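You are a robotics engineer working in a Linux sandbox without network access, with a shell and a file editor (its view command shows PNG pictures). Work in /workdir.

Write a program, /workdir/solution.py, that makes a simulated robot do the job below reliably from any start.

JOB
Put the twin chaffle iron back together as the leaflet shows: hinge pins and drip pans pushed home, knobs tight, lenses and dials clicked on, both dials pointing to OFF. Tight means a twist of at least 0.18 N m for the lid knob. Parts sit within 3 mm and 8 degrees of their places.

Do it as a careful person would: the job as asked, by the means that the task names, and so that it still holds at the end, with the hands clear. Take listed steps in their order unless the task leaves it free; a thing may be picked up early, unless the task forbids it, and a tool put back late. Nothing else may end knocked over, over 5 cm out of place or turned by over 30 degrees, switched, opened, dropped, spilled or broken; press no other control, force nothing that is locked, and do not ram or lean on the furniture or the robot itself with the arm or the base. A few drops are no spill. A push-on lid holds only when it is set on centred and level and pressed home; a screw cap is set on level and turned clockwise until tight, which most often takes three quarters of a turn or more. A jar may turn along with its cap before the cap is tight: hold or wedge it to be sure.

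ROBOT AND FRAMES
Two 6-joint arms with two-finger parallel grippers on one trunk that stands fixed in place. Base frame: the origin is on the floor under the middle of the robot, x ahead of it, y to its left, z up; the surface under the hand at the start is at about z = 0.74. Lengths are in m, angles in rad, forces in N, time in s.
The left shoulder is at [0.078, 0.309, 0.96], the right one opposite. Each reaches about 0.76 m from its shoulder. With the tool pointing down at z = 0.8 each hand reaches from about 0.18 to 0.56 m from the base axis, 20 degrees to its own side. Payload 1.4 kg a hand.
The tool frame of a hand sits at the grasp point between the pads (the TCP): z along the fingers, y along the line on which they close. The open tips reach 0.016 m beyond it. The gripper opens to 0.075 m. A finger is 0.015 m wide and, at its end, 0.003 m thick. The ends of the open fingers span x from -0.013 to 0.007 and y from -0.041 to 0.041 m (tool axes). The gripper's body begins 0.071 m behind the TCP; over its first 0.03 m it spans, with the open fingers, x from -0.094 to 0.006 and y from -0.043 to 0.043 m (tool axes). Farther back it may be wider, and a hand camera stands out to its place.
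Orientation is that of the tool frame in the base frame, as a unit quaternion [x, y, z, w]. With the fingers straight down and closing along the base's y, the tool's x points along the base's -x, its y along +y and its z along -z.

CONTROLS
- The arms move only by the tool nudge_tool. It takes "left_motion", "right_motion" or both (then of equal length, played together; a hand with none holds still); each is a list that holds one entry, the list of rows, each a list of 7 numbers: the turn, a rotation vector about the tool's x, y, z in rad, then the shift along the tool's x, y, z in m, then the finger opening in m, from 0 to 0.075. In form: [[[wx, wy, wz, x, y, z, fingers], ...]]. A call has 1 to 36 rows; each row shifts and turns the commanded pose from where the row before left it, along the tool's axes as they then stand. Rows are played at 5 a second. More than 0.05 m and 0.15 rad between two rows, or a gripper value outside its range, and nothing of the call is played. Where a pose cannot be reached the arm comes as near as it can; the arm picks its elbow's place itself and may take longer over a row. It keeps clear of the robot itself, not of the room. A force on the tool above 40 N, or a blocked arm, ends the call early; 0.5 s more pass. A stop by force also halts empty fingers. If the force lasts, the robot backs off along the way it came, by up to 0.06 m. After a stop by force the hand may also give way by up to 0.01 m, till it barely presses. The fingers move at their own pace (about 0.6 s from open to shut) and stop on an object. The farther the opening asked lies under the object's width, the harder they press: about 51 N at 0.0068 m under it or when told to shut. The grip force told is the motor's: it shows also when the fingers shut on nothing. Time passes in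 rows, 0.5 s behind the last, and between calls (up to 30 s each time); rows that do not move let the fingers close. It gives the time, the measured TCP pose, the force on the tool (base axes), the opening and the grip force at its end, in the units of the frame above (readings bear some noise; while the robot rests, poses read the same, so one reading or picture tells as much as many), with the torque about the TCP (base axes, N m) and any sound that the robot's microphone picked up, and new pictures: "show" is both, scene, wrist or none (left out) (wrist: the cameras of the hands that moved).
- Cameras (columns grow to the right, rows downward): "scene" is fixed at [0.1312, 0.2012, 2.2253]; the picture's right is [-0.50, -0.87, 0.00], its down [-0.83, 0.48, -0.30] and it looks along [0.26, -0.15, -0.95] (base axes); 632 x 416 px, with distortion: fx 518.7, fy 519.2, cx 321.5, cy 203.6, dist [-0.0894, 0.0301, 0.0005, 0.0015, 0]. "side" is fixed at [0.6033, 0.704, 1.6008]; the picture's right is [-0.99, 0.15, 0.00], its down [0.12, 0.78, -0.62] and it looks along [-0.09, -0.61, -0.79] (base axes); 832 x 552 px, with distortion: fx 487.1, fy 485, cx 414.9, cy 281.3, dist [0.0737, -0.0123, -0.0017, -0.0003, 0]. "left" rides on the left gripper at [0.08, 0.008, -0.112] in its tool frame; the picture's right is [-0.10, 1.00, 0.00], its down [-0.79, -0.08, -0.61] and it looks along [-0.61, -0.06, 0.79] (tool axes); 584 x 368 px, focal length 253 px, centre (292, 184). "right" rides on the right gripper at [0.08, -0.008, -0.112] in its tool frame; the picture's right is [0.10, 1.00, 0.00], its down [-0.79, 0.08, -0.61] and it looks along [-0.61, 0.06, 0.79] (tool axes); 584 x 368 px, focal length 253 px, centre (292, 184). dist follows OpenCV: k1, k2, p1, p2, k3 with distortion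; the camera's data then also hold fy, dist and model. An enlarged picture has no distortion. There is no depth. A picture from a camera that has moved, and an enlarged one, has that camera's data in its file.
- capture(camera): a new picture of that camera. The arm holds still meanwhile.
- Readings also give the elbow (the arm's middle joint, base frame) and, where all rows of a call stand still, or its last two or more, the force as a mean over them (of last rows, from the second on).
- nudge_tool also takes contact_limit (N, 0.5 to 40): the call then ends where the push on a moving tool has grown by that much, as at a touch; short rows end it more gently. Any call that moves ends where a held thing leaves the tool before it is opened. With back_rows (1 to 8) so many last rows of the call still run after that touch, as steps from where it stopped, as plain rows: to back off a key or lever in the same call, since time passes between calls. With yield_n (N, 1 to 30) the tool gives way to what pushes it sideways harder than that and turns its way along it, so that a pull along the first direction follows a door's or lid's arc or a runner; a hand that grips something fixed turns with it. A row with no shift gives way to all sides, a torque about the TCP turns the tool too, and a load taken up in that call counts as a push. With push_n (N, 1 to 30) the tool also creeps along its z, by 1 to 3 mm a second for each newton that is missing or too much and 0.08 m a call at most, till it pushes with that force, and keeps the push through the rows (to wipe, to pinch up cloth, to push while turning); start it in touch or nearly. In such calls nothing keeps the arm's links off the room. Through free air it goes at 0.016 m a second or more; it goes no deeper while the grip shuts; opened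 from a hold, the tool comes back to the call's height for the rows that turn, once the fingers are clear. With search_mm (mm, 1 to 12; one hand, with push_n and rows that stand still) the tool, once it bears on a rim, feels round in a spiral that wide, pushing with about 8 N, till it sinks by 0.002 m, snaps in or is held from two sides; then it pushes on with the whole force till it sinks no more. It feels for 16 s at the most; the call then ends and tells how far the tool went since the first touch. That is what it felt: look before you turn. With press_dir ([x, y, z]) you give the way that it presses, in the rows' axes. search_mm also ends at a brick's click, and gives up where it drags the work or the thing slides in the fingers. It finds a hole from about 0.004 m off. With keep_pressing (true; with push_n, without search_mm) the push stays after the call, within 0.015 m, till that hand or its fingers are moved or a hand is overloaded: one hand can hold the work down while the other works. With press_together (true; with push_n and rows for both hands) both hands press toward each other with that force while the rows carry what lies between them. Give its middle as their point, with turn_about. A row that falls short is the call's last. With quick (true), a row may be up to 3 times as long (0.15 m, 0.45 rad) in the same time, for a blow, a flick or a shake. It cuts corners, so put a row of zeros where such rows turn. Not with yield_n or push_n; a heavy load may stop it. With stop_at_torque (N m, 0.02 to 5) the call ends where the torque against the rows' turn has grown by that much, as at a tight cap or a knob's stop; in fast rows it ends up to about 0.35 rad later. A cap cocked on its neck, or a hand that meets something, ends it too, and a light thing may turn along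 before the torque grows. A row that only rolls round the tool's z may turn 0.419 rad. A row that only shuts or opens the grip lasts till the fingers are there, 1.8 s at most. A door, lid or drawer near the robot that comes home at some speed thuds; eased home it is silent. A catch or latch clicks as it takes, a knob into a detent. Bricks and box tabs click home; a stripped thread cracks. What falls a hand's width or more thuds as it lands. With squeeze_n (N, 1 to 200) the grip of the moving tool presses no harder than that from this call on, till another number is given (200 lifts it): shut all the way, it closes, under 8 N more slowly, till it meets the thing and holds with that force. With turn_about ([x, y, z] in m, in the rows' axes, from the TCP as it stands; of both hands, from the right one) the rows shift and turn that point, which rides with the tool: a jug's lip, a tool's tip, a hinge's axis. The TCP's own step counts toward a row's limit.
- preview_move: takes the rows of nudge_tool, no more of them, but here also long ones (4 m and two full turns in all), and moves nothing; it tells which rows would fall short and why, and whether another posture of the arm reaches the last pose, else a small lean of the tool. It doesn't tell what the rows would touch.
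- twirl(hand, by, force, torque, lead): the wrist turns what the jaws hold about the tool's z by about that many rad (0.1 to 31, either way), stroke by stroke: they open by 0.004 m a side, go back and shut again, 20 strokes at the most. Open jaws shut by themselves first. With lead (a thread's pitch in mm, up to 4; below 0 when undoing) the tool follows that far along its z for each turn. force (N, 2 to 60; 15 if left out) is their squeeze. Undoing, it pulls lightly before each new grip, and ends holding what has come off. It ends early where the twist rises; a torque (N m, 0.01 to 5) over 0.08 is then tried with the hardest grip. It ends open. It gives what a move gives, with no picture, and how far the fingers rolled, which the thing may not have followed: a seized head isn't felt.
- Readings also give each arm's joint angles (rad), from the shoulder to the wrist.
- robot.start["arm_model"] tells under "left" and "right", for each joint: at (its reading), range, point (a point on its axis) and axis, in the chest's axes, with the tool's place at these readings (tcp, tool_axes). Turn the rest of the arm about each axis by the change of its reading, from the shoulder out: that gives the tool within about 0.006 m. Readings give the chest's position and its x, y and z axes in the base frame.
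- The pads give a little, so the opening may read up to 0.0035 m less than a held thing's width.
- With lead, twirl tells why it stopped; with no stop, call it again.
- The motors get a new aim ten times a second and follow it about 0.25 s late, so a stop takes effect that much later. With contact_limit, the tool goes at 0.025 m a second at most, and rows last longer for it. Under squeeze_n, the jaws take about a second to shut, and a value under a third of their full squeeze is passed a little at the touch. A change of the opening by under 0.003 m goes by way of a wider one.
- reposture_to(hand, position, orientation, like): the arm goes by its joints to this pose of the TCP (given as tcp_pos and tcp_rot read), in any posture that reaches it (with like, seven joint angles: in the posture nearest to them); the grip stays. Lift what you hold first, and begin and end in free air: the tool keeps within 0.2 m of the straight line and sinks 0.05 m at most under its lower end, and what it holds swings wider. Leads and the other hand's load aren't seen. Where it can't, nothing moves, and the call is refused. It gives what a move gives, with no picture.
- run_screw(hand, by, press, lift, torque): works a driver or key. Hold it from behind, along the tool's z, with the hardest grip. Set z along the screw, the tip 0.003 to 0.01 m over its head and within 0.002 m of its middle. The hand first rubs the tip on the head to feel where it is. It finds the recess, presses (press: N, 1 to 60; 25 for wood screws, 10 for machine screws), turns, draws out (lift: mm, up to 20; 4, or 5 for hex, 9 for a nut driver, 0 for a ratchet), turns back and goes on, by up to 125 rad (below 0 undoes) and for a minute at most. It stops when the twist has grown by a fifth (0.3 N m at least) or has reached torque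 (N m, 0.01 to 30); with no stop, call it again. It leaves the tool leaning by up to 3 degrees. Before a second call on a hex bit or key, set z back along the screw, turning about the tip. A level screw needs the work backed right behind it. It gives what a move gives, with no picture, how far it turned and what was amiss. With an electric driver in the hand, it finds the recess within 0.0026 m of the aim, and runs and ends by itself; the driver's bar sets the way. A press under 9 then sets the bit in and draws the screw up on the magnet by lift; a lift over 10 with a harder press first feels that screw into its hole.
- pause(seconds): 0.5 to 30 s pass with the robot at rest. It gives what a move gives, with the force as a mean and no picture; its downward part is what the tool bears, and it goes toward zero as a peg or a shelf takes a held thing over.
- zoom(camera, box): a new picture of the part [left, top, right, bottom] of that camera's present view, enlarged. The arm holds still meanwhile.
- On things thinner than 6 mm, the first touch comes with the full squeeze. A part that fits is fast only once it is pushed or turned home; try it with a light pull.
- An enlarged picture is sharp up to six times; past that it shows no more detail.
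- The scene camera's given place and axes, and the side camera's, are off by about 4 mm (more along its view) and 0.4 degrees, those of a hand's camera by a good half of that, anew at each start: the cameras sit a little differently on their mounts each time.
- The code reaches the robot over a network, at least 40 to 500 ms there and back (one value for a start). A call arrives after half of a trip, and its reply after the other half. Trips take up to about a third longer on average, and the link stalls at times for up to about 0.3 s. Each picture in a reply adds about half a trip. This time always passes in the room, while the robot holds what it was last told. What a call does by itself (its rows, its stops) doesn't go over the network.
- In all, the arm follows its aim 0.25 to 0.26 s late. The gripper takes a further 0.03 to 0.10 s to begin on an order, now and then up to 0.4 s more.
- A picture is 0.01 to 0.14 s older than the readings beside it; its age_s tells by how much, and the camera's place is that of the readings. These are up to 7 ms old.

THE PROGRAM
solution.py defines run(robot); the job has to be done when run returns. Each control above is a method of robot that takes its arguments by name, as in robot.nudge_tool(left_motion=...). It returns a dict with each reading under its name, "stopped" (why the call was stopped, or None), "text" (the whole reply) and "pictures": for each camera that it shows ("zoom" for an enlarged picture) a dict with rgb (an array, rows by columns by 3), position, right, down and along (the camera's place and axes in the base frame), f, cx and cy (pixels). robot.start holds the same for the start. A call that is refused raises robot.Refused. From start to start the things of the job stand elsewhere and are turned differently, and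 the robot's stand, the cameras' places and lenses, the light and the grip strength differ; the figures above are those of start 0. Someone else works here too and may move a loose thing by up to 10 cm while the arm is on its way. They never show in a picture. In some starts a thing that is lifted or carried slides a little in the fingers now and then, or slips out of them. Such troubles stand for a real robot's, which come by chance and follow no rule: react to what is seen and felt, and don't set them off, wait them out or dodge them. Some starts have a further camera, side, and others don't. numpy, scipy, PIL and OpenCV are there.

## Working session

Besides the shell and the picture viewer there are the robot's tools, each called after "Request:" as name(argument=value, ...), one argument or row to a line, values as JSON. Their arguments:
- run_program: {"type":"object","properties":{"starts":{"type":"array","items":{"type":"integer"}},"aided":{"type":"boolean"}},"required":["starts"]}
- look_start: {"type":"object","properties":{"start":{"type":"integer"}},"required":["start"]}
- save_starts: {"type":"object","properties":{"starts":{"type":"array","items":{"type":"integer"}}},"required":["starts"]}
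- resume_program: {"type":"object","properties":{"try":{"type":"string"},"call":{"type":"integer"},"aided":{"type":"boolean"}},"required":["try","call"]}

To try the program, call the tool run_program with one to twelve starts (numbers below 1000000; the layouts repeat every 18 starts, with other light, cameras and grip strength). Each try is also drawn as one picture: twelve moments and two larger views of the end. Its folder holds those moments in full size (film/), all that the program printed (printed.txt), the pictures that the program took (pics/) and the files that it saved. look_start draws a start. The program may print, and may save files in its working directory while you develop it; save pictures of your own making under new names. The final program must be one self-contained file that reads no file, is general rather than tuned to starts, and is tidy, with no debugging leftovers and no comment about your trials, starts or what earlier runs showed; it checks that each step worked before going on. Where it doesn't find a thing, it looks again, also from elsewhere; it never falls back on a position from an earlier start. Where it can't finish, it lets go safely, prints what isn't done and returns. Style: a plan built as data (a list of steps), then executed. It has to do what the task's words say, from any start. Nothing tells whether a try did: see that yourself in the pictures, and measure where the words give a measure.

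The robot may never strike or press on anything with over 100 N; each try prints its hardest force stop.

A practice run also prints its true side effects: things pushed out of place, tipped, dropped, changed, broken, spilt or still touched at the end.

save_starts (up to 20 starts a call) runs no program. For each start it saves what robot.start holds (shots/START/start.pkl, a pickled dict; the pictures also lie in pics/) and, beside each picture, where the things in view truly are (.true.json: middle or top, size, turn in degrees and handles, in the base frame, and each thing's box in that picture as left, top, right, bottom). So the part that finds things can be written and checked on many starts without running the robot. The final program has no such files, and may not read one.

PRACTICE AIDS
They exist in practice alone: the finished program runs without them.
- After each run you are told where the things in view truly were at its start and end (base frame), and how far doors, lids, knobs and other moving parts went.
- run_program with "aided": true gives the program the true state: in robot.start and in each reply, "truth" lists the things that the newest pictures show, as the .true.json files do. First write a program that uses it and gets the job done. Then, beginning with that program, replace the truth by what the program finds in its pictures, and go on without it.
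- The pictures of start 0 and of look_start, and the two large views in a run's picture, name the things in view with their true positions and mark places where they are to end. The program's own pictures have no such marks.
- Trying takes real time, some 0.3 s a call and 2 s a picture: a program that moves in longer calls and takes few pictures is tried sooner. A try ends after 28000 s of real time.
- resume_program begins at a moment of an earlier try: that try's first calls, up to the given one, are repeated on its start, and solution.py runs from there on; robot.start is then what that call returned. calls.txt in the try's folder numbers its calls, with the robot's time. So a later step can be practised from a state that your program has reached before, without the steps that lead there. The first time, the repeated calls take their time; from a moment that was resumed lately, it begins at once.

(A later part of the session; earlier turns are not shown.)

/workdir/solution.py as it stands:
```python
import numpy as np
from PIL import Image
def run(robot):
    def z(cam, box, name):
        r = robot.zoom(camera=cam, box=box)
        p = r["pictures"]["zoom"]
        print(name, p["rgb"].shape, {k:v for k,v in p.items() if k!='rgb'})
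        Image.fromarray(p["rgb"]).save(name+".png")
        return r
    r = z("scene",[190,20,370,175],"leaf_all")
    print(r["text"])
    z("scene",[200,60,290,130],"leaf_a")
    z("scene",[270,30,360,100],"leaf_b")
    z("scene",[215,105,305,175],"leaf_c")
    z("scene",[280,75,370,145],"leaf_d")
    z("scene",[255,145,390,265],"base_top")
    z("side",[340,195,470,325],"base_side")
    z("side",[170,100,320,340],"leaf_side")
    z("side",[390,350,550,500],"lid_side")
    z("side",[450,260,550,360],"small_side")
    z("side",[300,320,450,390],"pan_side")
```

View /tmp/m0.png

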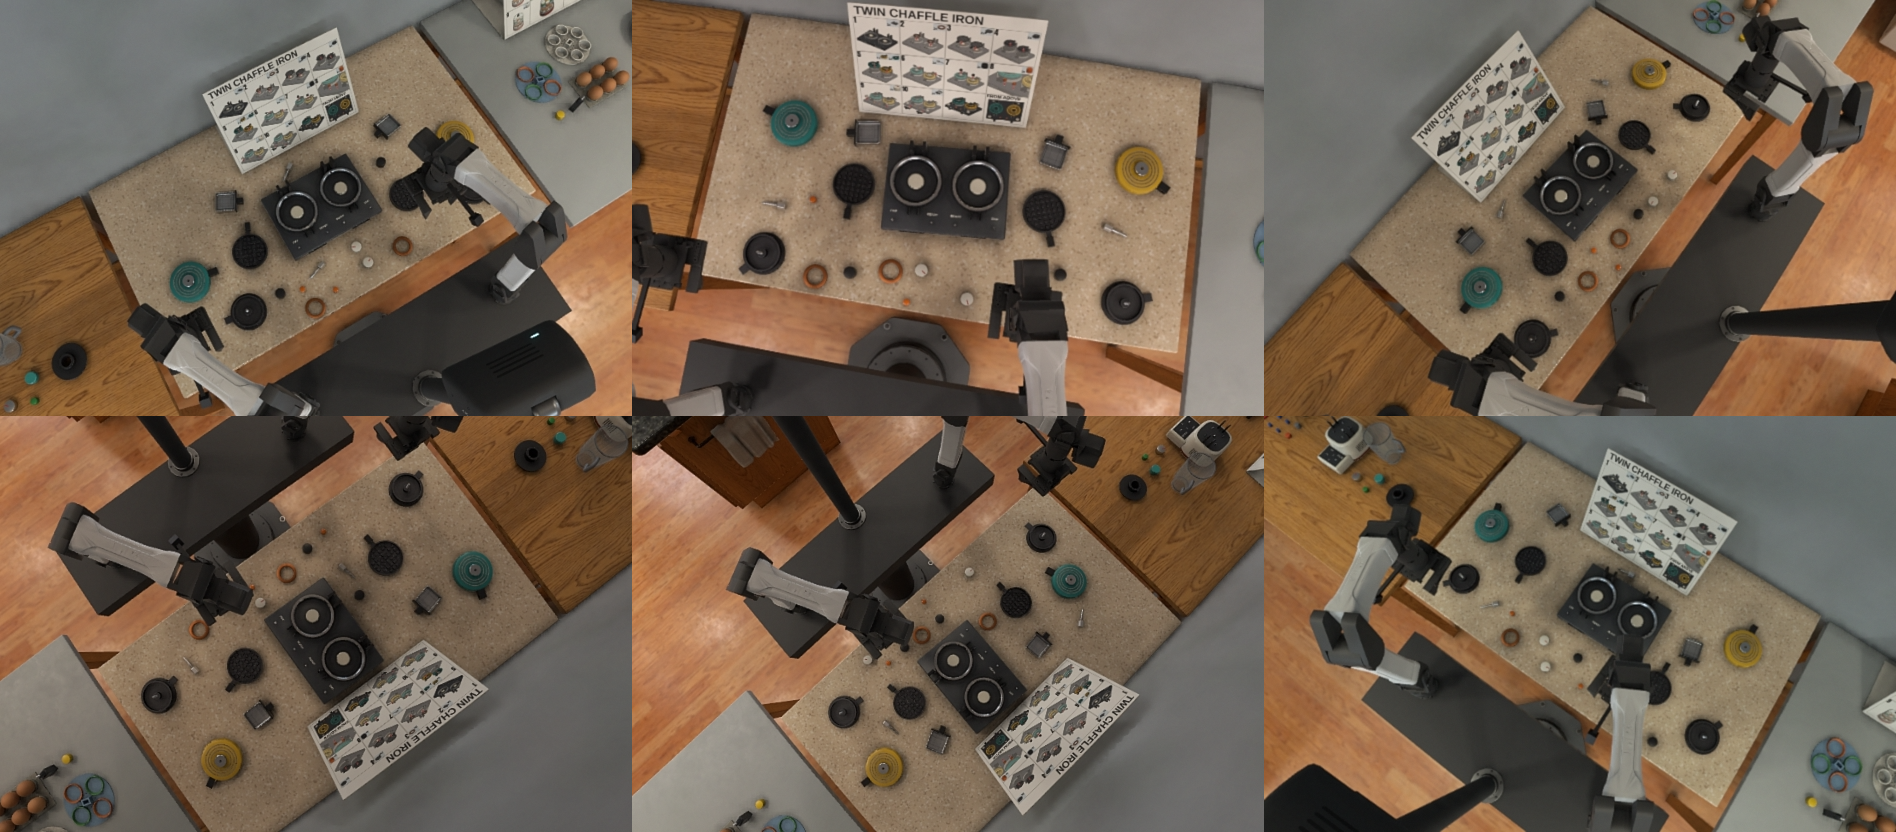

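```bash
cd /workdir; mkdir -p dev; cat > dev/common.py <<'EOF'
import pickle, json, numpy as np, cv2, glob
from PIL import Image
def load_start(s):
    return pickle.load(open(f'/workdir/shots/{s}/start.pkl','rb'))
def truth(s):
    out=[]
    for c in ['scene','side','left','right']:
        try: t=json.load(open(f'/workdir/shots/{s}/pics/000_{c}.true.json'))['things']
        except Exception: continue
        for a in t:
            if not any(b['name']==a['name'] and b['centre']==a['centre'] for b in out): out.append(a)
    return out
def project(p,P):
    P=np.asarray(P,float)-np.asarray(p['position'])
    x=P@np.asarray(p['right']); y=P@np.asarray(p['down']); z=P@np.asarray(p['along'])
    x=x/z;y=y/z
    if 'dist' in p:
        k1,k2,p1,p2,k3=p['dist']; r2=x*x+y*y
        g=1+k1*r2+k2*r2*r2+k3*r2**3
        x,y=x*g+2*p1*x*y+p2*(r2+2*x*x), y*g+p1*(r2+2*y*y)+2*p2*x*y
    return np.stack([p['f']*x+p['cx'],p.get('fy',p['f'])*y+p['cy']],-1)
def rectify(p,z,x0,x1,y0,y1,res):
    xs=np.arange(x1,x0,-res); ys=np.arange(y1,y0,-res)
    X,Y=np.meshgrid(xs,ys,indexing='ij')
    uv=project(p,np.stack([X,Y,np.full_like(X,z)],-1)).astype(np.float32)
    return cv2.remap(p['rgb'],uv[...,0]-0.5,uv[...,1]-0.5,cv2.INTER_CUBIC)
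def loadpic(path):
    p=json.load(open(path.replace('.png','.json')))
    p={k:(np.array(v) if isinstance(v,list) else v) for k,v in p.items()}
    p['rgb']=np.array(Image.open(path).convert('RGB'))
    return p
EOF
cd dev; python3 -c "
from common import *
for s in range(18):
    t=truth(s)
    print(s,len(t),' | '.join(f\"{a['name'].split()[0][:2]+a['name'].split()[-1][:4]} {a['centre'][0]:.2f},{a['centre'][1]:.2f},{a['yaw']:.0f}\" for a in sorted(t,key=lambda a:a['name'])))
for part in range(2):
    ims=[]
    for s in range(part*9,part*9+9):
        d=load_start(s)
        im=rectify(d['pictures']['scene'],0.75,0.15,0.95,-0.65,0.65,0.002)
        cv2.putText(im,str(s),(5,25),0,0.9,(255,255,0),2)
        ims.append(im)
    o=np.vstack([np.hstack(ims[i*3:i*3+3]) for i in range(3)])
    Image.fromarray(o).save(f'/tmp/r{part}.png')
"
```

```text
0 16 drpan 0.69,0.21,-26 | drpan 0.66,-0.33,-169 | hedial 0.32,-0.05,-154 | hering 0.28,0.14,142 | hering 0.31,-0.17,93 | hipin 0.38,0.09,110 | hipin 0.68,0.01,127 | lalens 0.35,0.15,-93 | liknob 0.37,0.21,142 | loplat 0.54,0.22,67 | loplat 0.44,-0.28,-4 | telid 0.53,0.41,173 | twbase 0.53,-0.02,-90 | upplat 0.37,0.32,-7 | upplat 0.35,-0.45,109 | yelid 0.52,-0.48,-10
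1 16 drpan 0.71,0.16,-171 | drpan 0.74,-0.31,79 | hedial 0.35,-0.15,111 | hering 0.34,0.21,-134 | hering 0.39,0.04,180 | hipin 0.50,0.35,89 | hipin 0.57,-0.48,-106 | lalens 0.32,-0.01,111 | liknob 0.37,0.13,175 | loplat 0.56,0.16,-91 | loplat 0.57,-0.31,-70 | telid 0.71,0.36,-17 | twbase 0.60,-0.06,-86 | upplat 0.37,0.36,48 | upplat 0.40,-0.53,-160 | yelid 0.72,-0.54,152
2 16 drpan 0.68,0.26,86 | drpan 0.64,-0.31,-132 | hedial 0.32,-0.28,168 | hering 0.33,0.14,-99 | hering 0.33,-0.02,-119 | hipin 0.67,0.13,-64 | hipin 0.71,-0.41,25 | lalens 0.28,0.05,126 | liknob 0.36,0.22,129 | loplat 0.47,0.15,90 | loplat 0.48,-0.32,-98 | telid 0.55,0.35,2 | twbase 0.52,-0.08,-93 | upplat 0.34,0.35,143 | upplat 0.40,-0.53,-56 | yelid 0.59,-0.56,160
3 16 drpan 0.67,0.33,13 | drpan 0.64,-0.25,-179 | hedial 0.38,-0.06,3 | hering 0.36,0.05,16 | hering 0.34,-0.25,-10 | hipin 0.46,0.20,12 | hipin 0.41,-0.33,-174 | lalens 0.32,0.21,67 | liknob 0.53,0.18,-50 | loplat 0.47,0.31,-84 | loplat 0.51,-0.22,19 | telid 0.69,0.50,-106 | twbase 0.58,0.02,0 | upplat 0.36,0.50,13 | upplat 0.42,-0.45,10 | yelid 0.69,-0.43,-151
4 16 drpan 0.66,0.17,-174 | drpan 0.65,-0.28,-154 | hedial 0.33,0.17,-5 | hering 0.49,0.10,-174 | hering 0.37,-0.09,94 | hipin 0.69,0.33,126 | hipin 0.52,-0.37,7 | lalens 0.29,-0.01,-118 | liknob 0.36,-0.16,119 | loplat 0.49,0.21,-91 | loplat 0.49,-0.27,-82 | telid 0.57,0.39,109 | twbase 0.58,-0.07,177 | upplat 0.40,0.44,91 | upplat 0.38,-0.44,-6 | yelid 0.60,-0.48,175
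5 16 drpan 0.75,0.34,-19 | drpan 0.59,-0.27,-76 | hedial 0.30,0.07,-171 | hering 0.32,0.22,-147 | hering 0.32,-0.20,-37 | hipin 0.36,0.34,137 | hipin 0.70,0.04,98 | lalens 0.38,0.26,14 | liknob 0.38,0.01,171 | loplat 0.54,0.32,-84 | loplat 0.46,-0.23,93 | telid 0.60,0.52,-68 | twbase 0.56,-0.01,-89 | upplat 0.38,0.48,49 | upplat 0.41,-0.43,-113 | yelid 0.71,-0.40,-88
6 16 drpan 0.64,0.23,4 | drpan 0.62,-0.36,75 | hedial 0.24,-0.04,162 | hering 0.27,0.26,79 | hering 0.32,-0.12,77 | hipin 0.54,0.23,141 | hipin 0.35,-0.40,-123 | lalens 0.30,-0.22,-93 | liknob 0.29,0.01,179 | loplat 0.41,0.18,-69 | loplat 0.43,-0.29,-89 | telid 0.53,0.40,-17 | twbase 0.53,-0.06,-91 | upplat 0.33,0.38,89 | upplat 0.28,-0.51,-77 | yelid 0.57,-0.49,-82
7 16 drpan 0.80,0.20,169 | drpan 0.71,-0.50,-89 | hedial 0.62,0.13,-52 | hering 0.35,-0.09,-9 | hering 0.35,-0.18,-110 | hipin 0.69,0.02,0 | hipin 0.62,-0.33,-140 | lalens 0.29,-0.04,-43 | liknob 0.27,-0.20,-47 | loplat 0.38,0.12,-117 | loplat 0.45,-0.36,-77 | telid 0.55,0.24,-92 | twbase 0.53,-0.12,-90 | upplat 0.38,0.31,-119 | upplat 0.37,-0.53,18 | yelid 0.56,-0.53,-82
8 16 drpan 0.45,0.00,-103 | drpan 0.50,-0.36,-156 | hedial 0.21,-0.06,-61 | hering 0.22,0.04,-95 | hering 0.21,-0.31,135 | hipin 0.37,0.23,-60 | hipin 0.62,-0.36,-9 | lalens 0.22,-0.19,26 | liknob 0.23,0.21,53 | loplat 0.38,0.12,-89 | loplat 0.35,-0.39,-92 | telid 0.70,0.22,-115 | twbase 0.47,-0.17,-176 | upplat 0.33,0.38,-149 | upplat 0.34,-0.59,175 | yelid 0.57,-0.50,-86
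9 16 drpan 0.73,0.35,-163 | drpan 0.74,-0.32,155 | hedial 0.37,-0.03,173 | hering 0.33,0.24,-164 | hering 0.37,-0.27,-73 | hipin 0.74,0.24,48 | hipin 0.67,-0.10,-89 | lalens 0.30,-0.12,-83 | liknob 0.31,0.33,144 | loplat 0.48,0.24,-78 | loplat 0.50,-0.26,-93 | telid 0.53,0.42,-9 | twbase 0.53,-0.01,-91 | upplat 0.38,0.45,0 | upplat 0.36,-0.48,-12 | yelid 0.58,-0.42,-98
10 16 drpan 0.67,0.15,120 | drpan 0.68,-0.35,-102 | hedial 0.32,0.01,56 | hering 0.31,0.20,54 | hering 0.29,-0.36,82 | hipin 0.39,0.03,-56 | hipin 0.69,-0.13,46 | lalens 0.43,-0.36,-83 | liknob 0.36,-0.05,-129 | loplat 0.46,0.16,-83 | loplat 0.53,-0.38,-89 | telid 0.58,0.35,-105 | twbase 0.53,-0.12,-90 | upplat 0.35,0.32,-169 | upplat 0.39,-0.52,16 | yelid 0.64,-0.57,-5
11 16 drpan 0.69,0.23,9 | drpan 0.66,-0.25,-178 | hedial 0.36,0.33,-177 | hering 0.54,0.37,119 | hering 0.42,-0.37,163 | hipin 0.69,-0.10,131 | hipin 0.38,-0.14,-65 | lalens 0.32,-0.06,-23 | liknob 0.38,-0.01,18 | loplat 0.54,0.20,-93 | loplat 0.47,-0.27,-89 | telid 0.69,0.37,-87 | twbase 0.53,-0.02,-90 | upplat 0.39,0.47,-84 | upplat 0.37,-0.48,89 | yelid 0.65,-0.50,-70
12 16 drpan 0.79,0.27,76 | drpan 0.66,-0.32,-87 | hedial 0.37,0.03,-104 | hering 0.38,0.12,171 | hering 0.32,-0.28,73 | hipin 0.34,0.21,158 | hipin 0.69,-0.21,-129 | lalens 0.34,-0.06,80 | liknob 0.30,-0.14,-135 | loplat 0.53,0.22,93 | loplat 0.47,-0.27,-3 | telid 0.64,0.40,151 | twbase 0.53,-0.02,-90 | upplat 0.41,0.42,29 | upplat 0.38,-0.44,-119 | yelid 0.70,-0.46,16
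13 16 drpan 0.69,0.27,-177 | drpan 0.72,-0.26,136 | hedial 0.33,0.17,-158 | hering 0.36,0.26,178 | hering 0.37,-0.12,177 | hipin 0.77,0.39,-89 | hipin 0.69,-0.00,140 | lalens 0.39,0.42,-170 | liknob 0.37,-0.04,69 | loplat 0.54,0.34,-5 | loplat 0.57,-0.16,-84 | telid 0.52,0.52,-153 | twbase 0.53,0.07,-89 | upplat 0.31,0.53,2 | upplat 0.42,-0.40,-11 | yelid 0.56,-0.40,-2
14 16 drpan 0.64,0.01,115 | drpan 0.76,-0.43,-161 | hedial 0.43,0.02,12 | hering 0.36,0.10,-120 | hering 0.35,-0.33,127 | hipin 0.50,0.05,-41 | hipin 0.66,-0.36,119 | lalens 0.48,-0.00,17 | liknob 0.30,-0.11,-135 | loplat 0.50,0.18,-79 | loplat 0.49,-0.41,-92 | telid 0.71,0.24,-26 | twbase 0.58,-0.17,4 | upplat 0.38,0.34,66 | upplat 0.34,-0.54,-91 | yelid 0.57,-0.60,138
15 16 drpan 0.66,0.29,-102 | drpan 0.71,-0.24,-95 | hedial 0.39,0.04,178 | hering 0.32,0.29,-162 | hering 0.33,-0.22,23 | hipin 0.69,-0.01,57 | hipin 0.70,-0.35,-47 | lalens 0.29,0.11,62 | liknob 0.30,0.17,32 | loplat 0.48,0.27,-93 | loplat 0.45,-0.23,-89 | telid 0.72,0.44,123 | twbase 0.53,0.02,-92 | upplat 0.42,0.43,139 | upplat 0.38,-0.37,23 | yelid 0.57,-0.38,80
16 16 drpan 0.71,0.26,-6 | drpan 0.62,-0.27,-78 | hedial 0.44,0.34,108 | hering 0.34,0.26,77 | hering 0.30,-0.10,-95 | hipin 0.62,0.22,-113 | hipin 0.37,-0.11,101 | lalens 0.34,0.18,168 | liknob 0.39,0.08,159 | loplat 0.48,0.21,-83 | loplat 0.48,-0.28,-96 | telid 0.69,0.41,-98 | twbase 0.55,-0.01,-90 | upplat 0.42,0.44,178 | upplat 0.38,-0.47,-97 | yelid 0.57,-0.45,-107
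17 16 drpan 0.75,0.25,72 | drpan 0.68,-0.28,7 | hedial 0.69,0.06,153 | hering 0.31,0.09,-97 | hering 0.30,-0.30,167 | hipin 0.69,-0.02,3 | hipin 0.36,-0.14,-156 | lalens 0.34,-0.37,-165 | liknob 0.42,0.16,-13 | loplat 0.56,0.18,78 | loplat 0.48,-0.31,-84 | telid 0.55,0.39,13 | twbase 0.53,-0.07,-90 | upplat 0.33,0.39,-103 | upplat 0.42,-0.47,5 | yelid 0.64,-0.44,178
```

View /tmp/r0.png

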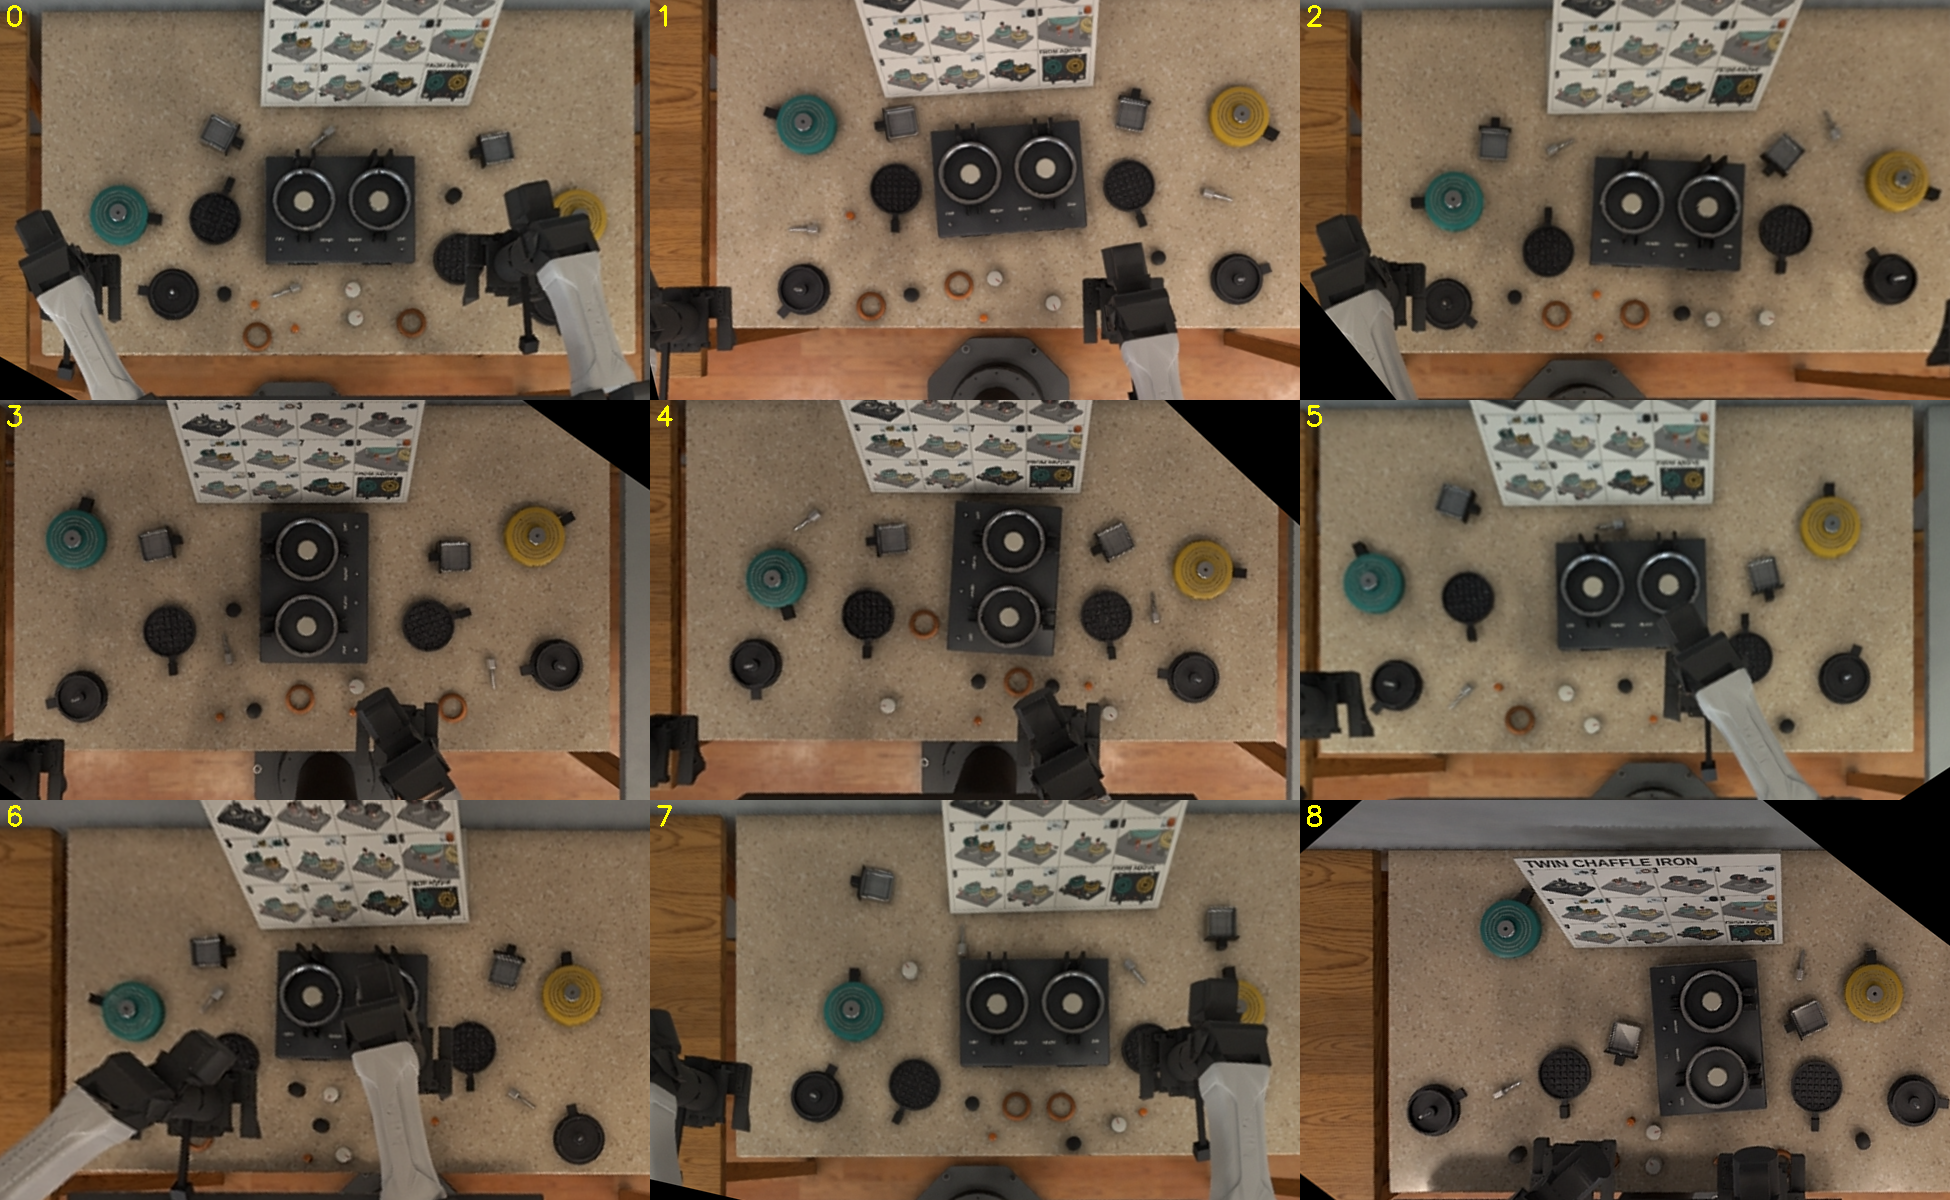

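View /tmp/r1.png

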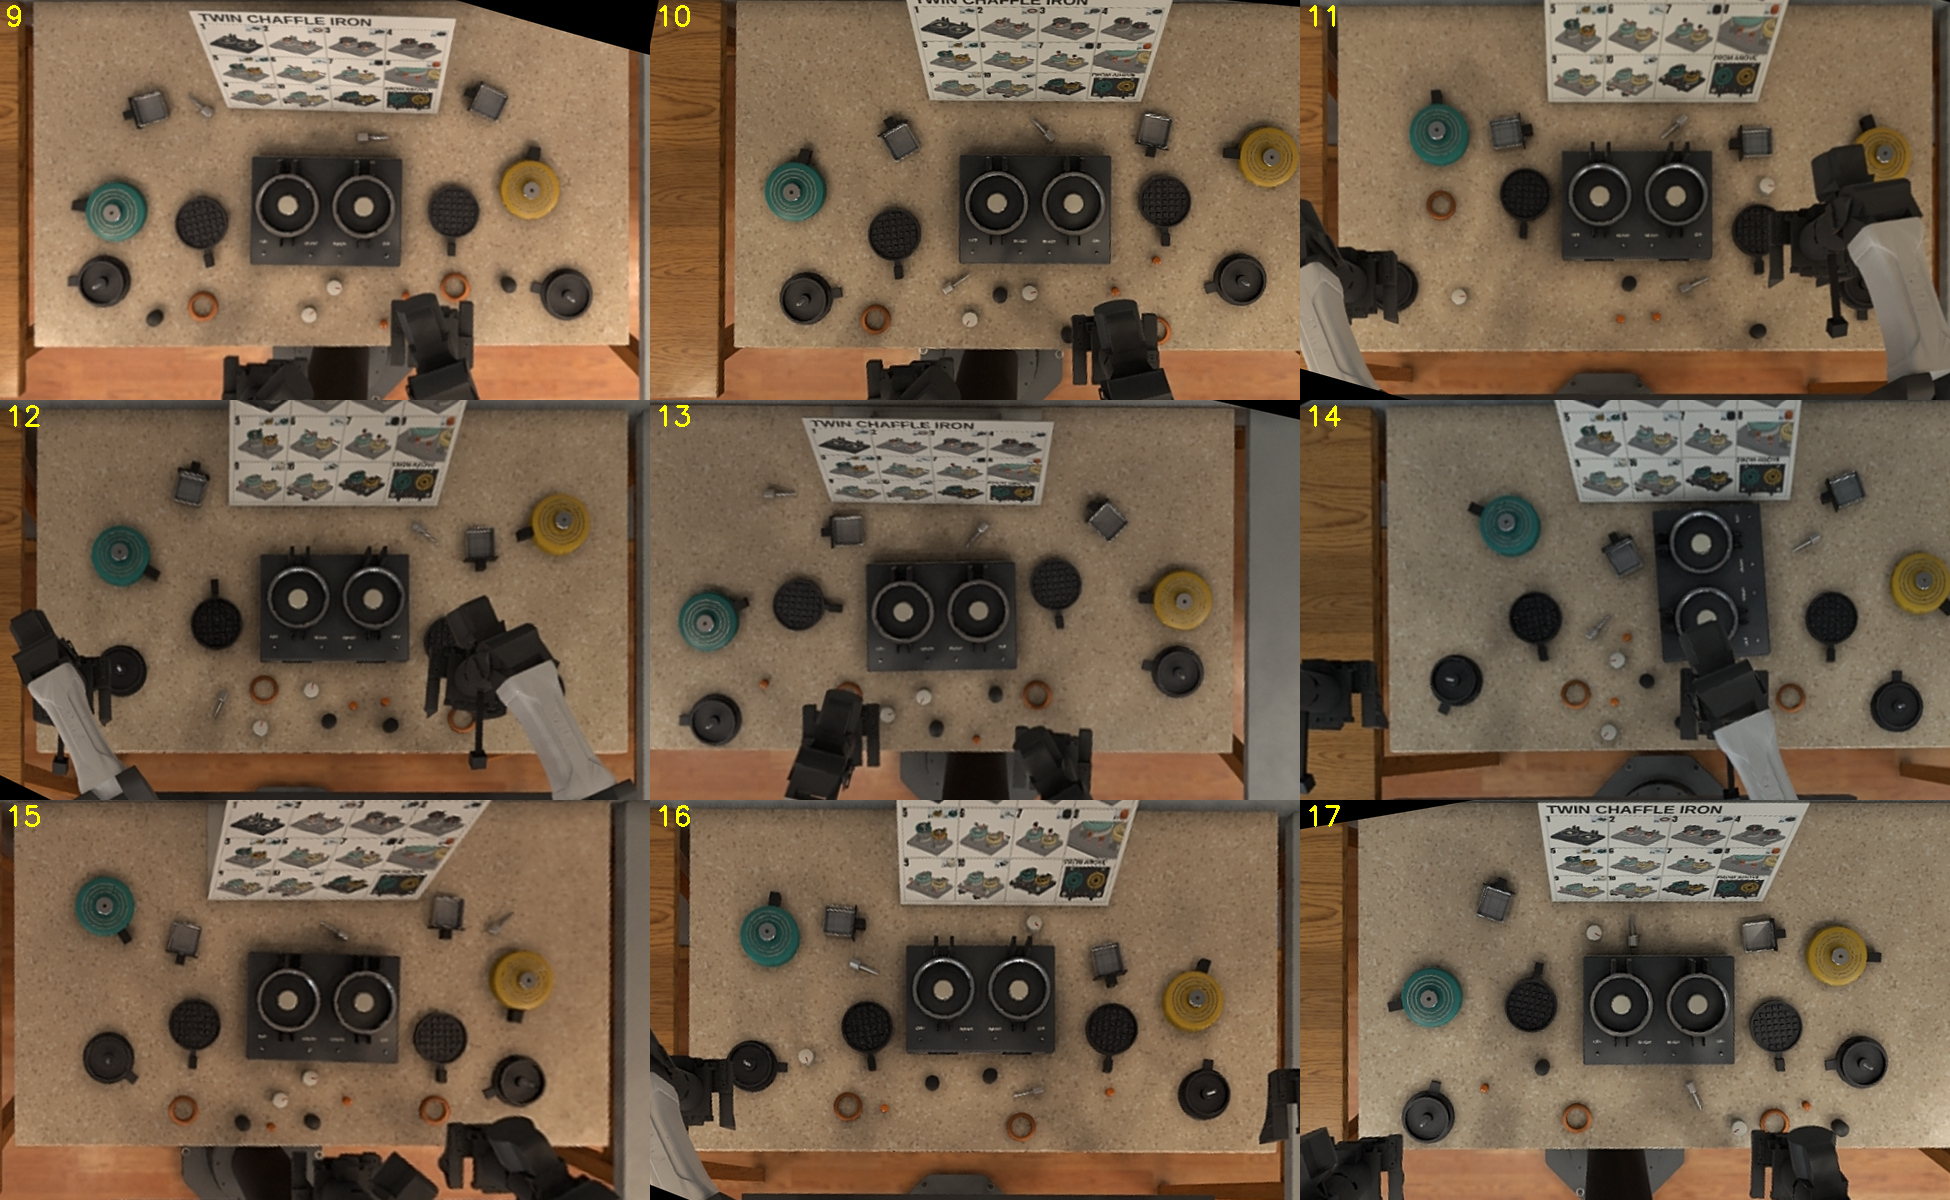

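```bash
cd /workdir/dev; cat > kin.py <<'EOF'
import numpy as np
from scipy.spatial.transform import Rotation as Rot
def rotv(v): return Rot.from_rotvec(v).as_matrix()
class Kin:
    def __init__(s,m,chest):
        idx=[0,1,3,4,5,6]
        s.q0=np.array(m['at'])[idx]; s.rng=np.array(m['range'])[idx]
        s.pt=np.array(m['point'])[idx]+chest; s.ax=np.array(m['axis'])[idx]
        s.ax/=np.linalg.norm(s.ax,axis=1)[:,None]
        s.p0=np.array(m['tcp'])+chest; s.R0=np.array(m['tool_axes']).T
    def fk(s,q,full=False):
        R=np.eye(3); t=np.zeros(3); P=[];A=[]
        for i in range(6):
            P.append(R@s.pt[i]+t); A.append(R@s.ax[i])
            Ri=rotv(s.ax[i]*(q[i]-s.q0[i]))
            t=t+R@(s.pt[i]-Ri@s.pt[i]); R=R@Ri
        p=R@s.p0+t; Rt=R@s.R0
        if full: return p,Rt,np.array(P),np.array(A)
        return p,Rt
EOF
python3 -c "
from common import *; from kin import *
np.set_printoptions(precision=4,suppress=True)
for st in (0,5):
  d=load_start(st)
  for h in ('left','right'):
    k=Kin(d['arm_model'][h],np.array(d['chest position']))
    p,R,P,A=k.fk([0,0,np.pi/2,0,np.pi/2,0],True)
    print(h,p,R);print(np.hstack([P,A]))
for s in range(18):
    t=truth(s)
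    o=[]
    for a in sorted(t,key=lambda a:a['name']):
        c=np.array(a['centre'])
        r=min(np.hypot(c[0]-0.06,c[1]-y) for y in (0.3,-0.3))-0.02
        if 'base' in a['name']:
            y=np.radians(a['yaw']); ex=np.array([np.cos(y),np.sin(y),0]); ey=np.array([-np.sin(y),np.cos(y),0])
            pts=[(('well',c+ey*0.018+sg*ex*0.074+[0,0,0.05])) for sg in (-1,1)]+[(('pin',c+ey*0.095+sg*ex*0.105+[0,0,0.025])) for sg in (-1,1)]
        else: pts=[(a['name'].split()[0][:2]+a['name'].split()[-1][:4],c)]
        for n,c in pts:
            r=min(np.hypot(c[0]-0.06,c[1]-y) for y in (0.3,-0.3))-0.02
            for tilt in range(0,91):
                T=np.radians(tilt)
                if np.hypot(r-0.2403*np.sin(T),c[2]+0.2403*np.cos(T)-0.96)<0.508: break
            if tilt>0: o.append(f'{n}:{tilt}')
    print(s,' '.join(o))
"
```

```text
left [0.5654 0.3001 1.2402] [[-0.0001 -0.      1.    ]
 [-0.      1.      0.    ]
 [-1.     -0.     -0.    ]]
[[ 0.0601  0.3     0.9193  0.      0.     -1.    ]
 [ 0.0801  0.2999  0.9602 -0.0001  1.      0.    ]
 [ 0.0801  0.3     1.2242 -0.0001  1.     -0.    ]
 [ 0.3251  0.3     1.2842 -0.0001  1.     -0.    ]
 [ 0.3991  0.3     1.3237  0.0001 -0.      1.    ]
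 [ 0.4344  0.3001  1.2842 -1.     -0.      0.    ]]
right [ 0.5654 -0.3     1.2402] [[-0.0001  0.0001  1.    ]
 [ 0.      1.     -0.0001]
 [-1.      0.0001 -0.    ]]
[[ 0.0601 -0.3     0.9193  0.      0.      1.    ]
 [ 0.0801 -0.2999  0.9602 -0.      1.      0.    ]
 [ 0.0801 -0.3     1.2242 -0.      1.     -0.    ]
 [ 0.3251 -0.2999  1.2842 -0.      1.      0.    ]
 [ 0.3991 -0.3     1.3237 -0.     -0.     -1.    ]
 [ 0.4344 -0.3     1.2842  1.     -0.0001 -0.    ]]
left [0.5654 0.3002 1.2399] [[-0.0001 -0.0001  1.    ]
 [-0.      1.      0.0001]
 [-1.     -0.     -0.    ]]
[[ 0.06    0.3002  0.919   0.      0.     -1.    ]
 [ 0.08    0.3001  0.9599 -0.      1.      0.    ]
 [ 0.08    0.3002  1.2239 -0.      1.     -0.    ]
 [ 0.325   0.3002  1.2839 -0.      1.     -0.    ]
 [ 0.3991  0.3002  1.3234  0.      0.      1.    ]
 [ 0.4343  0.3002  1.2839 -1.     -0.0001  0.    ]]
right [ 0.5653 -0.2999  1.24  ] [[ 0.0002 -0.      1.    ]
 [-0.0001  1.      0.    ]
 [-1.     -0.0001  0.0001]]
[[ 0.06   -0.2998  0.919   0.      0.      1.    ]
 [ 0.08   -0.2998  0.9599  0.0001  1.      0.    ]
 [ 0.08   -0.2998  1.2239  0.0001  1.     -0.    ]
 [ 0.325  -0.2998  1.2839  0.0001  1.     -0.    ]
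 [ 0.399  -0.2998  1.3235  0.0001 -0.     -1.    ]
 [ 0.4343 -0.2998  1.284   1.      0.      0.0001]]
0 drpan:27 drpan:18 hipin:42 well:9 well:5 pin:21 pin:18
1 drpan:35 drpan:40 hipin:3 telid:33 well:25 well:16 pin:38 pin:32 yelid:47
2 drpan:23 drpan:13 hipin:26 hipin:33 well:12 pin:26 pin:11 yelid:15
3 drpan:19 drpan:14 telid:33 well:32 pin:32 yelid:28
4 drpan:21 drpan:16 hipin:27 well:27 pin:27 yelid:10
5 drpan:43 drpan:2 hipin:44 telid:14 well:12 well:12 pin:26 pin:26 yelid:33
6 drpan:14 drpan:8 well:12 pin:24 pin:14 yelid:5
7 drpan:90 drpan:39 hedial:16 hipin:42 hipin:8 well:9 pin:28 pin:13 yelid:5
8 hipin:8 telid:29 pin:1 yelid:6
9 drpan:36 drpan:42 hipin:40 hipin:29 well:6 well:3 pin:19 pin:16 yelid:2
10 drpan:26 drpan:23 hipin:32 well:9 pin:28 pin:13 yelid:28
11 drpan:25 drpan:20 hipin:36 telid:28 well:9 well:5 pin:21 pin:18 yelid:23
12 drpan:63 drpan:17 hipin:27 telid:15 well:9 well:5 pin:21 pin:18 yelid:35
13 drpan:27 drpan:35 hipin:52 hipin:45 loplat:1 well:13 pin:13 pin:25
14 drpan:32 drpan:52 hipin:19 telid:31 well:22 pin:34 yelid:16
15 drpan:18 drpan:32 hipin:44 hipin:29 telid:39 well:5 well:7 pin:19 pin:20
16 drpan:31 drpan:10 hipin:9 telid:30 well:11 well:9 pin:24 pin:22 yelid:1
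17 drpan:45 drpan:23 hedial:37 hipin:43 well:14 well:1 pin:26 pin:15 yelid:17
```

```bash
cd /workdir/dev; cat > lib0.py <<'EOF'
import numpy as np, pickle, time, os, sys
from scipy.spatial.transform import Rotation as Rot
from PIL import Image
np.set_printoptions(precision=4,suppress=True,linewidth=160)
def rotv(v): return Rot.from_rotvec(v).as_matrix()
def vrot(R): return Rot.from_matrix(R).as_rotvec()
def Rz(a): return rotv([0,0,a])
def Ry(a): return rotv([0,a,0])
def Rx(a): return rotv([a,0,0])
DOWN=np.diag([-1.,1,-1])
def ori(az,tilt,roll):
    """tool leaning outward by tilt toward azimuth az, rolled about its z"""
    return Rz(az)@Ry(-tilt)@DOWN@Rz(roll)
class Arm:
    def __init__(s,robot,name):
        s.robot=robot; s.n=name; s.r=robot.start
        s.cp,s.cR=s.pose(); s.w=s.r[name+'_width']; s.w=min(s.w,0.075)
        s.sh=np.array([0.06,0.3 if name=='left' else -0.3])
    def pose(s):
        return np.array(s.r[s.n+'_tcp_pos']),Rot.from_quat(s.r[s.n+'_tcp_rot']).as_matrix()
    def az(s,p): return np.arctan2(p[1]-s.sh[1],p[0]-s.sh[0])
    def rows(s,p,R,w=None,step=0.03,astep=0.12,hold=0,n=None):
        w=s.w if w is None else w
        p=np.array(p,float); dv=vrot(s.cR.T@R)
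        if n is None: n=int(max(1,np.ceil(np.linalg.norm(p-s.cp)/step),np.ceil(np.linalg.norm(dv)/astep)))
        out=[];Rc=s.cR
        for i in range(n):
            out.append([*(dv/n),*(Rc.T@(p-s.cp)/n),w]); Rc=Rc@rotv(dv/n)
        out+=[[0,0,0,0,0,0,w]]*hold
        s.cp,s.cR,s.w=p,R,w
        return [[float(x) for x in r] for r in out]
    def send(s,rows,**kw):
        for i in range(0,len(rows),36):
            s.r=s.robot.nudge_tool(**{s.n+'_motion':[rows[i:i+36]]},**kw)
        return s.r
    def go(s,p,R=None,w=None,step=0.03,astep=0.12,hold=0,n=None,**kw):
        R=s.cR if R is None else R
        return s.send(s.rows(p,R,w,step,astep,hold,n),**kw)
    def rep(s,tag=''):
        p,R=s.pose()
        print(tag,s.n,'t',s.r['time'],'p',p,'err mm',np.round((p-s.cp)*1e3,1),'deg',np.round(np.degrees(vrot(R@s.cR.T)),2),'F',s.r[s.n+'_wrist_force'],'M',s.r[s.n+'_moment'],'w',s.r[s.n+'_width'],s.r[s.n+'_gripper_force'],s.r['stopped'] or '')
def save(name,obj):
    pickle.dump(obj,open(name+'.pkl','wb'))
def png(name,r,cam):
    p=r['pictures'][cam]; Image.fromarray(p['rgb']).save(name+'.png'); save(name,p); return p
EOF
cat > e1.py <<'EOF'
def run(robot):
    print(os.getcwd(), os.path.exists('/workdir/dev/lib0.py'), os.cpu_count())
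    L=Arm(robot,'left'); Rr=Arm(robot,'right')
    t0=time.time()
    for i in range(3):
        L.go(L.cp); L.rep('zero')
    print(L.r['text']); print([k for k in L.r]); print('wall',time.time()-t0)
    L.go([0.40,0.25,0.92],ori(0,0,0)); L.rep('go')
    for i in range(2):
        L.go(L.cp); L.rep('zero')
    for ax in range(3):
        for sg in (1,-1):
            for i in range(6):
                d=np.zeros(3); d[ax]=0.001*sg
                L.go(L.cp+d); L.rep(f'step{ax}{sg}')
    print('wall',time.time()-t0)
    r=robot.capture(camera='left'); print(r['text'][:300]); print([k for k in r]); png('a',r,'left')
    print('wall',time.time()-t0)
    print(robot.preview_move(left_motion=[[[0,0,0,-0.3,0,0,0.07]]]))
EOF
cat > b.sh <<'EOF'
#!/bin/bash
cd /workdir/dev; cat "$@" > ../solution.py
EOF
chmod +x b.sh; ./b.sh lib0.py e1.py
```

```text
(no output)
```

Request:
run_program(
  starts=[0],
)

```text
start 0: the program ran to its end; ended at 40 s after 44 calls; force stops 0; side effects: none; picture: runs/003_start0/film.png
truly, at the start (base frame, m): twin chaffle iron base middle [0.534, -0.02, 0.781], turned -90.0 degrees; heating ring middle [0.285, 0.144, 0.744], turned 142.0 degrees; lower waffle plate middle [0.539, 0.222, 0.748], turned 67.0 degrees; upper waffle plate middle [0.372, 0.323, 0.764], turned -7.0 degrees; teal iron lid middle [0.528, 0.407, 0.755], turned 173.0 degrees; hinge pin middle [0.375, 0.088, 0.748], turned 110.0 degrees; drip pan middle [0.688, 0.21, 0.75], turned -26.0 degrees; heating ring middle [0.312, -0.166, 0.744], turned 93.0 degrees; lower waffle plate middle [0.438, -0.28, 0.748], turned -4.0 degrees; upper waffle plate middle [0.348, -0.453, 0.764], turned 109.0 degrees; yellow iron lid middle [0.521, -0.482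, 0.755], turned -10.0 degrees; hinge pin middle [0.683, 0.015, 0.748], turned 127.0 degrees; drip pan middle [0.658, -0.325, 0.75], turned -169.0 degrees; lid knob middle [0.37, 0.21, 0.75], turned 142.0 degrees; heat dial middle [0.321, -0.052, 0.749], turned -154.0 degrees; lamp lens middle [0.35, 0.15, 0.747], turned -93.0 degrees
truly, at the end (base frame, m): twin chaffle iron base middle [0.534, -0.02, 0.781], turned -90.0 degrees; heating ring middle [0.285, 0.144, 0.744], turned 142.0 degrees; lower waffle plate middle [0.539, 0.222, 0.748], turned 67.0 degrees; upper waffle plate middle [0.372, 0.323, 0.764], turned -7.0 degrees; teal iron lid middle [0.528, 0.407, 0.755], turned 173.0 degrees; hinge pin middle [0.375, 0.088, 0.748], turned 110.0 degrees; drip pan middle [0.688, 0.21, 0.75], turned -26.0 degrees; heating ring middle [0.312, -0.166, 0.744], turned 93.0 degrees; lower waffle plate middle [0.438, -0.28, 0.748], turned -4.0 degrees; upper waffle plate middle [0.348, -0.453, 0.764], turned 109.0 degrees; yellow iron lid middle [0.521, -0.482, 0.755], turned -10.0 degrees; hinge pin middle [0.683, 0.015, 0.748], turned 127.0 degrees; drip pan middle [0.658, -0.325, 0.75], turned -169.0 degrees; lid knob middle [0.37, 0.21, 0.75], turned 142.0 degrees; heat dial middle [0.321, -0.052, 0.749], turned -154.0 degrees; lamp lens middle [0.35, 0.15, 0.747], turned -93.0 degrees
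 mm [-0.4  1.6 -2.4] deg [ 0.11  0.69 -0.23] F [2.1, 0.3, -0.5] M [-0.03, 0.03, -0.07] w 0.0747 0.2 
step1-1 left t 28.5 p [0.3993 0.2512 0.9176] err mm [-0.7  1.2 -2.4] deg [ 0.11  0.69 -0.23] F [1.3, 0.2, -1.0] M [-0.01, 0.03, -0.02] w 0.0747 0.1 
step21 left t 29.4 p [0.3992 0.2512 0.9176] err mm [-0.8  1.2 -3.4] deg [ 0.11  0.69 -0.23] F [1.8, 0.4, 0.0] M [0.01, 0.01, 0.0] w 0.0747 0.0 
step21 left t 30.3 p [0.3992 0.2511 0.9178] err mm [-0.8  1.1 -4.2] deg [ 0.11  0.69 -0.23] F [2.1, -0.1, 0.1] M [-0.01, 0.02, -0.03] w 0.0747 0.1 
step21 left t 31.2 p [0.399  0.2511 0.9179] err mm [-1.   1.1 -5.1] deg [ 0.11  0.69 -0.23] F [0.5, -0.2, -0.6] M [0.0, -0.02, 0.03] w 0.0747 0.1 
step21 left t 32.1 p [0.3983 0.2509 0.9181] err mm [-1.7  0.9 -5.9] deg [ 0.11  0.92 -0.23] F [0.9, -1.5, -1.1] M [-0.02, -0.03, 0.01] w 0.0747 0.0 
step21 left t 33.0 p [0.3983 0.2509 0.9189] err mm [-1.7  0.9 -6.1] deg [ 0.11  0.92 -0.23] F [0.5, 0.1, -0.9] M [0.03, -0.04, 0.01] w 0.0747 0.1 
step21 left t 33.9 p [0.3982 0.251  0.9193] err mm [-1.8  1.  -6.7] deg [ 0.11  0.92 -0.23] F [-0.2, 0.4, -0.8] M [-0.01, -0.04, -0.03] w 0.0747 0.1 
step2-1 left t 34.8 p [0.3984 0.2509 0.9193] err mm [-1.6  0.9 -5.7] deg [ 0.11  0.92 -0.23] F [0.5, 0.1, -1.1] M [-0.03, 0.03, -0.02] w 0.0747 0.0 
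step2-1 left t 35.7 p [0.3985 0.2509 0.9193] err mm [-1.5  0.9 -4.7] deg [ 0.11  0.8  -0.23] F [0.7, -0.2, -0.1] M [-0.01, -0.02, -0.01] w 0.0747 0.1 
step2-1 left t 36.6 p [0.3986 0.2508 0.9193] err mm [-1.4  0.8 -3.7] deg [ 0.11  0.8  -0.23] F [1.3, -0.7, -0.6] M [0.02, 0.04, -0.03] w 0.0747 0.1 
step2-1 left t 37.6 p [0.3987 0.2508 0.9192] err mm [-1.3  0.8 -2.8] deg [ 0.11  0.8  -0.23] F [1.6, 0.1, -0.8] M [0.0, 0.03, -0.02] w 0.0747 0.1 
step2-1 left t 38.5 p [0.3989 0.2506 0.9191] err mm [-1.1  0.6 -1.9] deg [ 0.11  0.69 -0.23] F [1.4, 0.2, 0.2] M [-0.03, 0.0, -0.02] w 0.0747 0.1 
step2-1 left t 39.4 p [0.3994 0.2507 0.9187] err mm [-0.6  0.7 -1.3] deg [ 0.11  0.57 -0.23] F [2.4, -0.5, 0.5] M [0.03, 0.07, -0.02] w 0.0747 0.0 
wall 28.98876690864563
taken
['stopped', 'text', 'taken', 'pictures']
wall 30.096446990966797
{'stopped': None, 'text': 'left hand would fall short: row 1 (row 1: joint 4 at its end (1 is at the shoulder); short by 0.202 m and 0.0 rad; no clear posture reaches the last pose from here)', 'left hand would fall short': 'row 1 (row 1: joint 4 at its end (1 is at the shoulder); short by 0.202 m and 0.0 rad; no clear posture reaches the last pose from here)', 'pictures': {}}
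```

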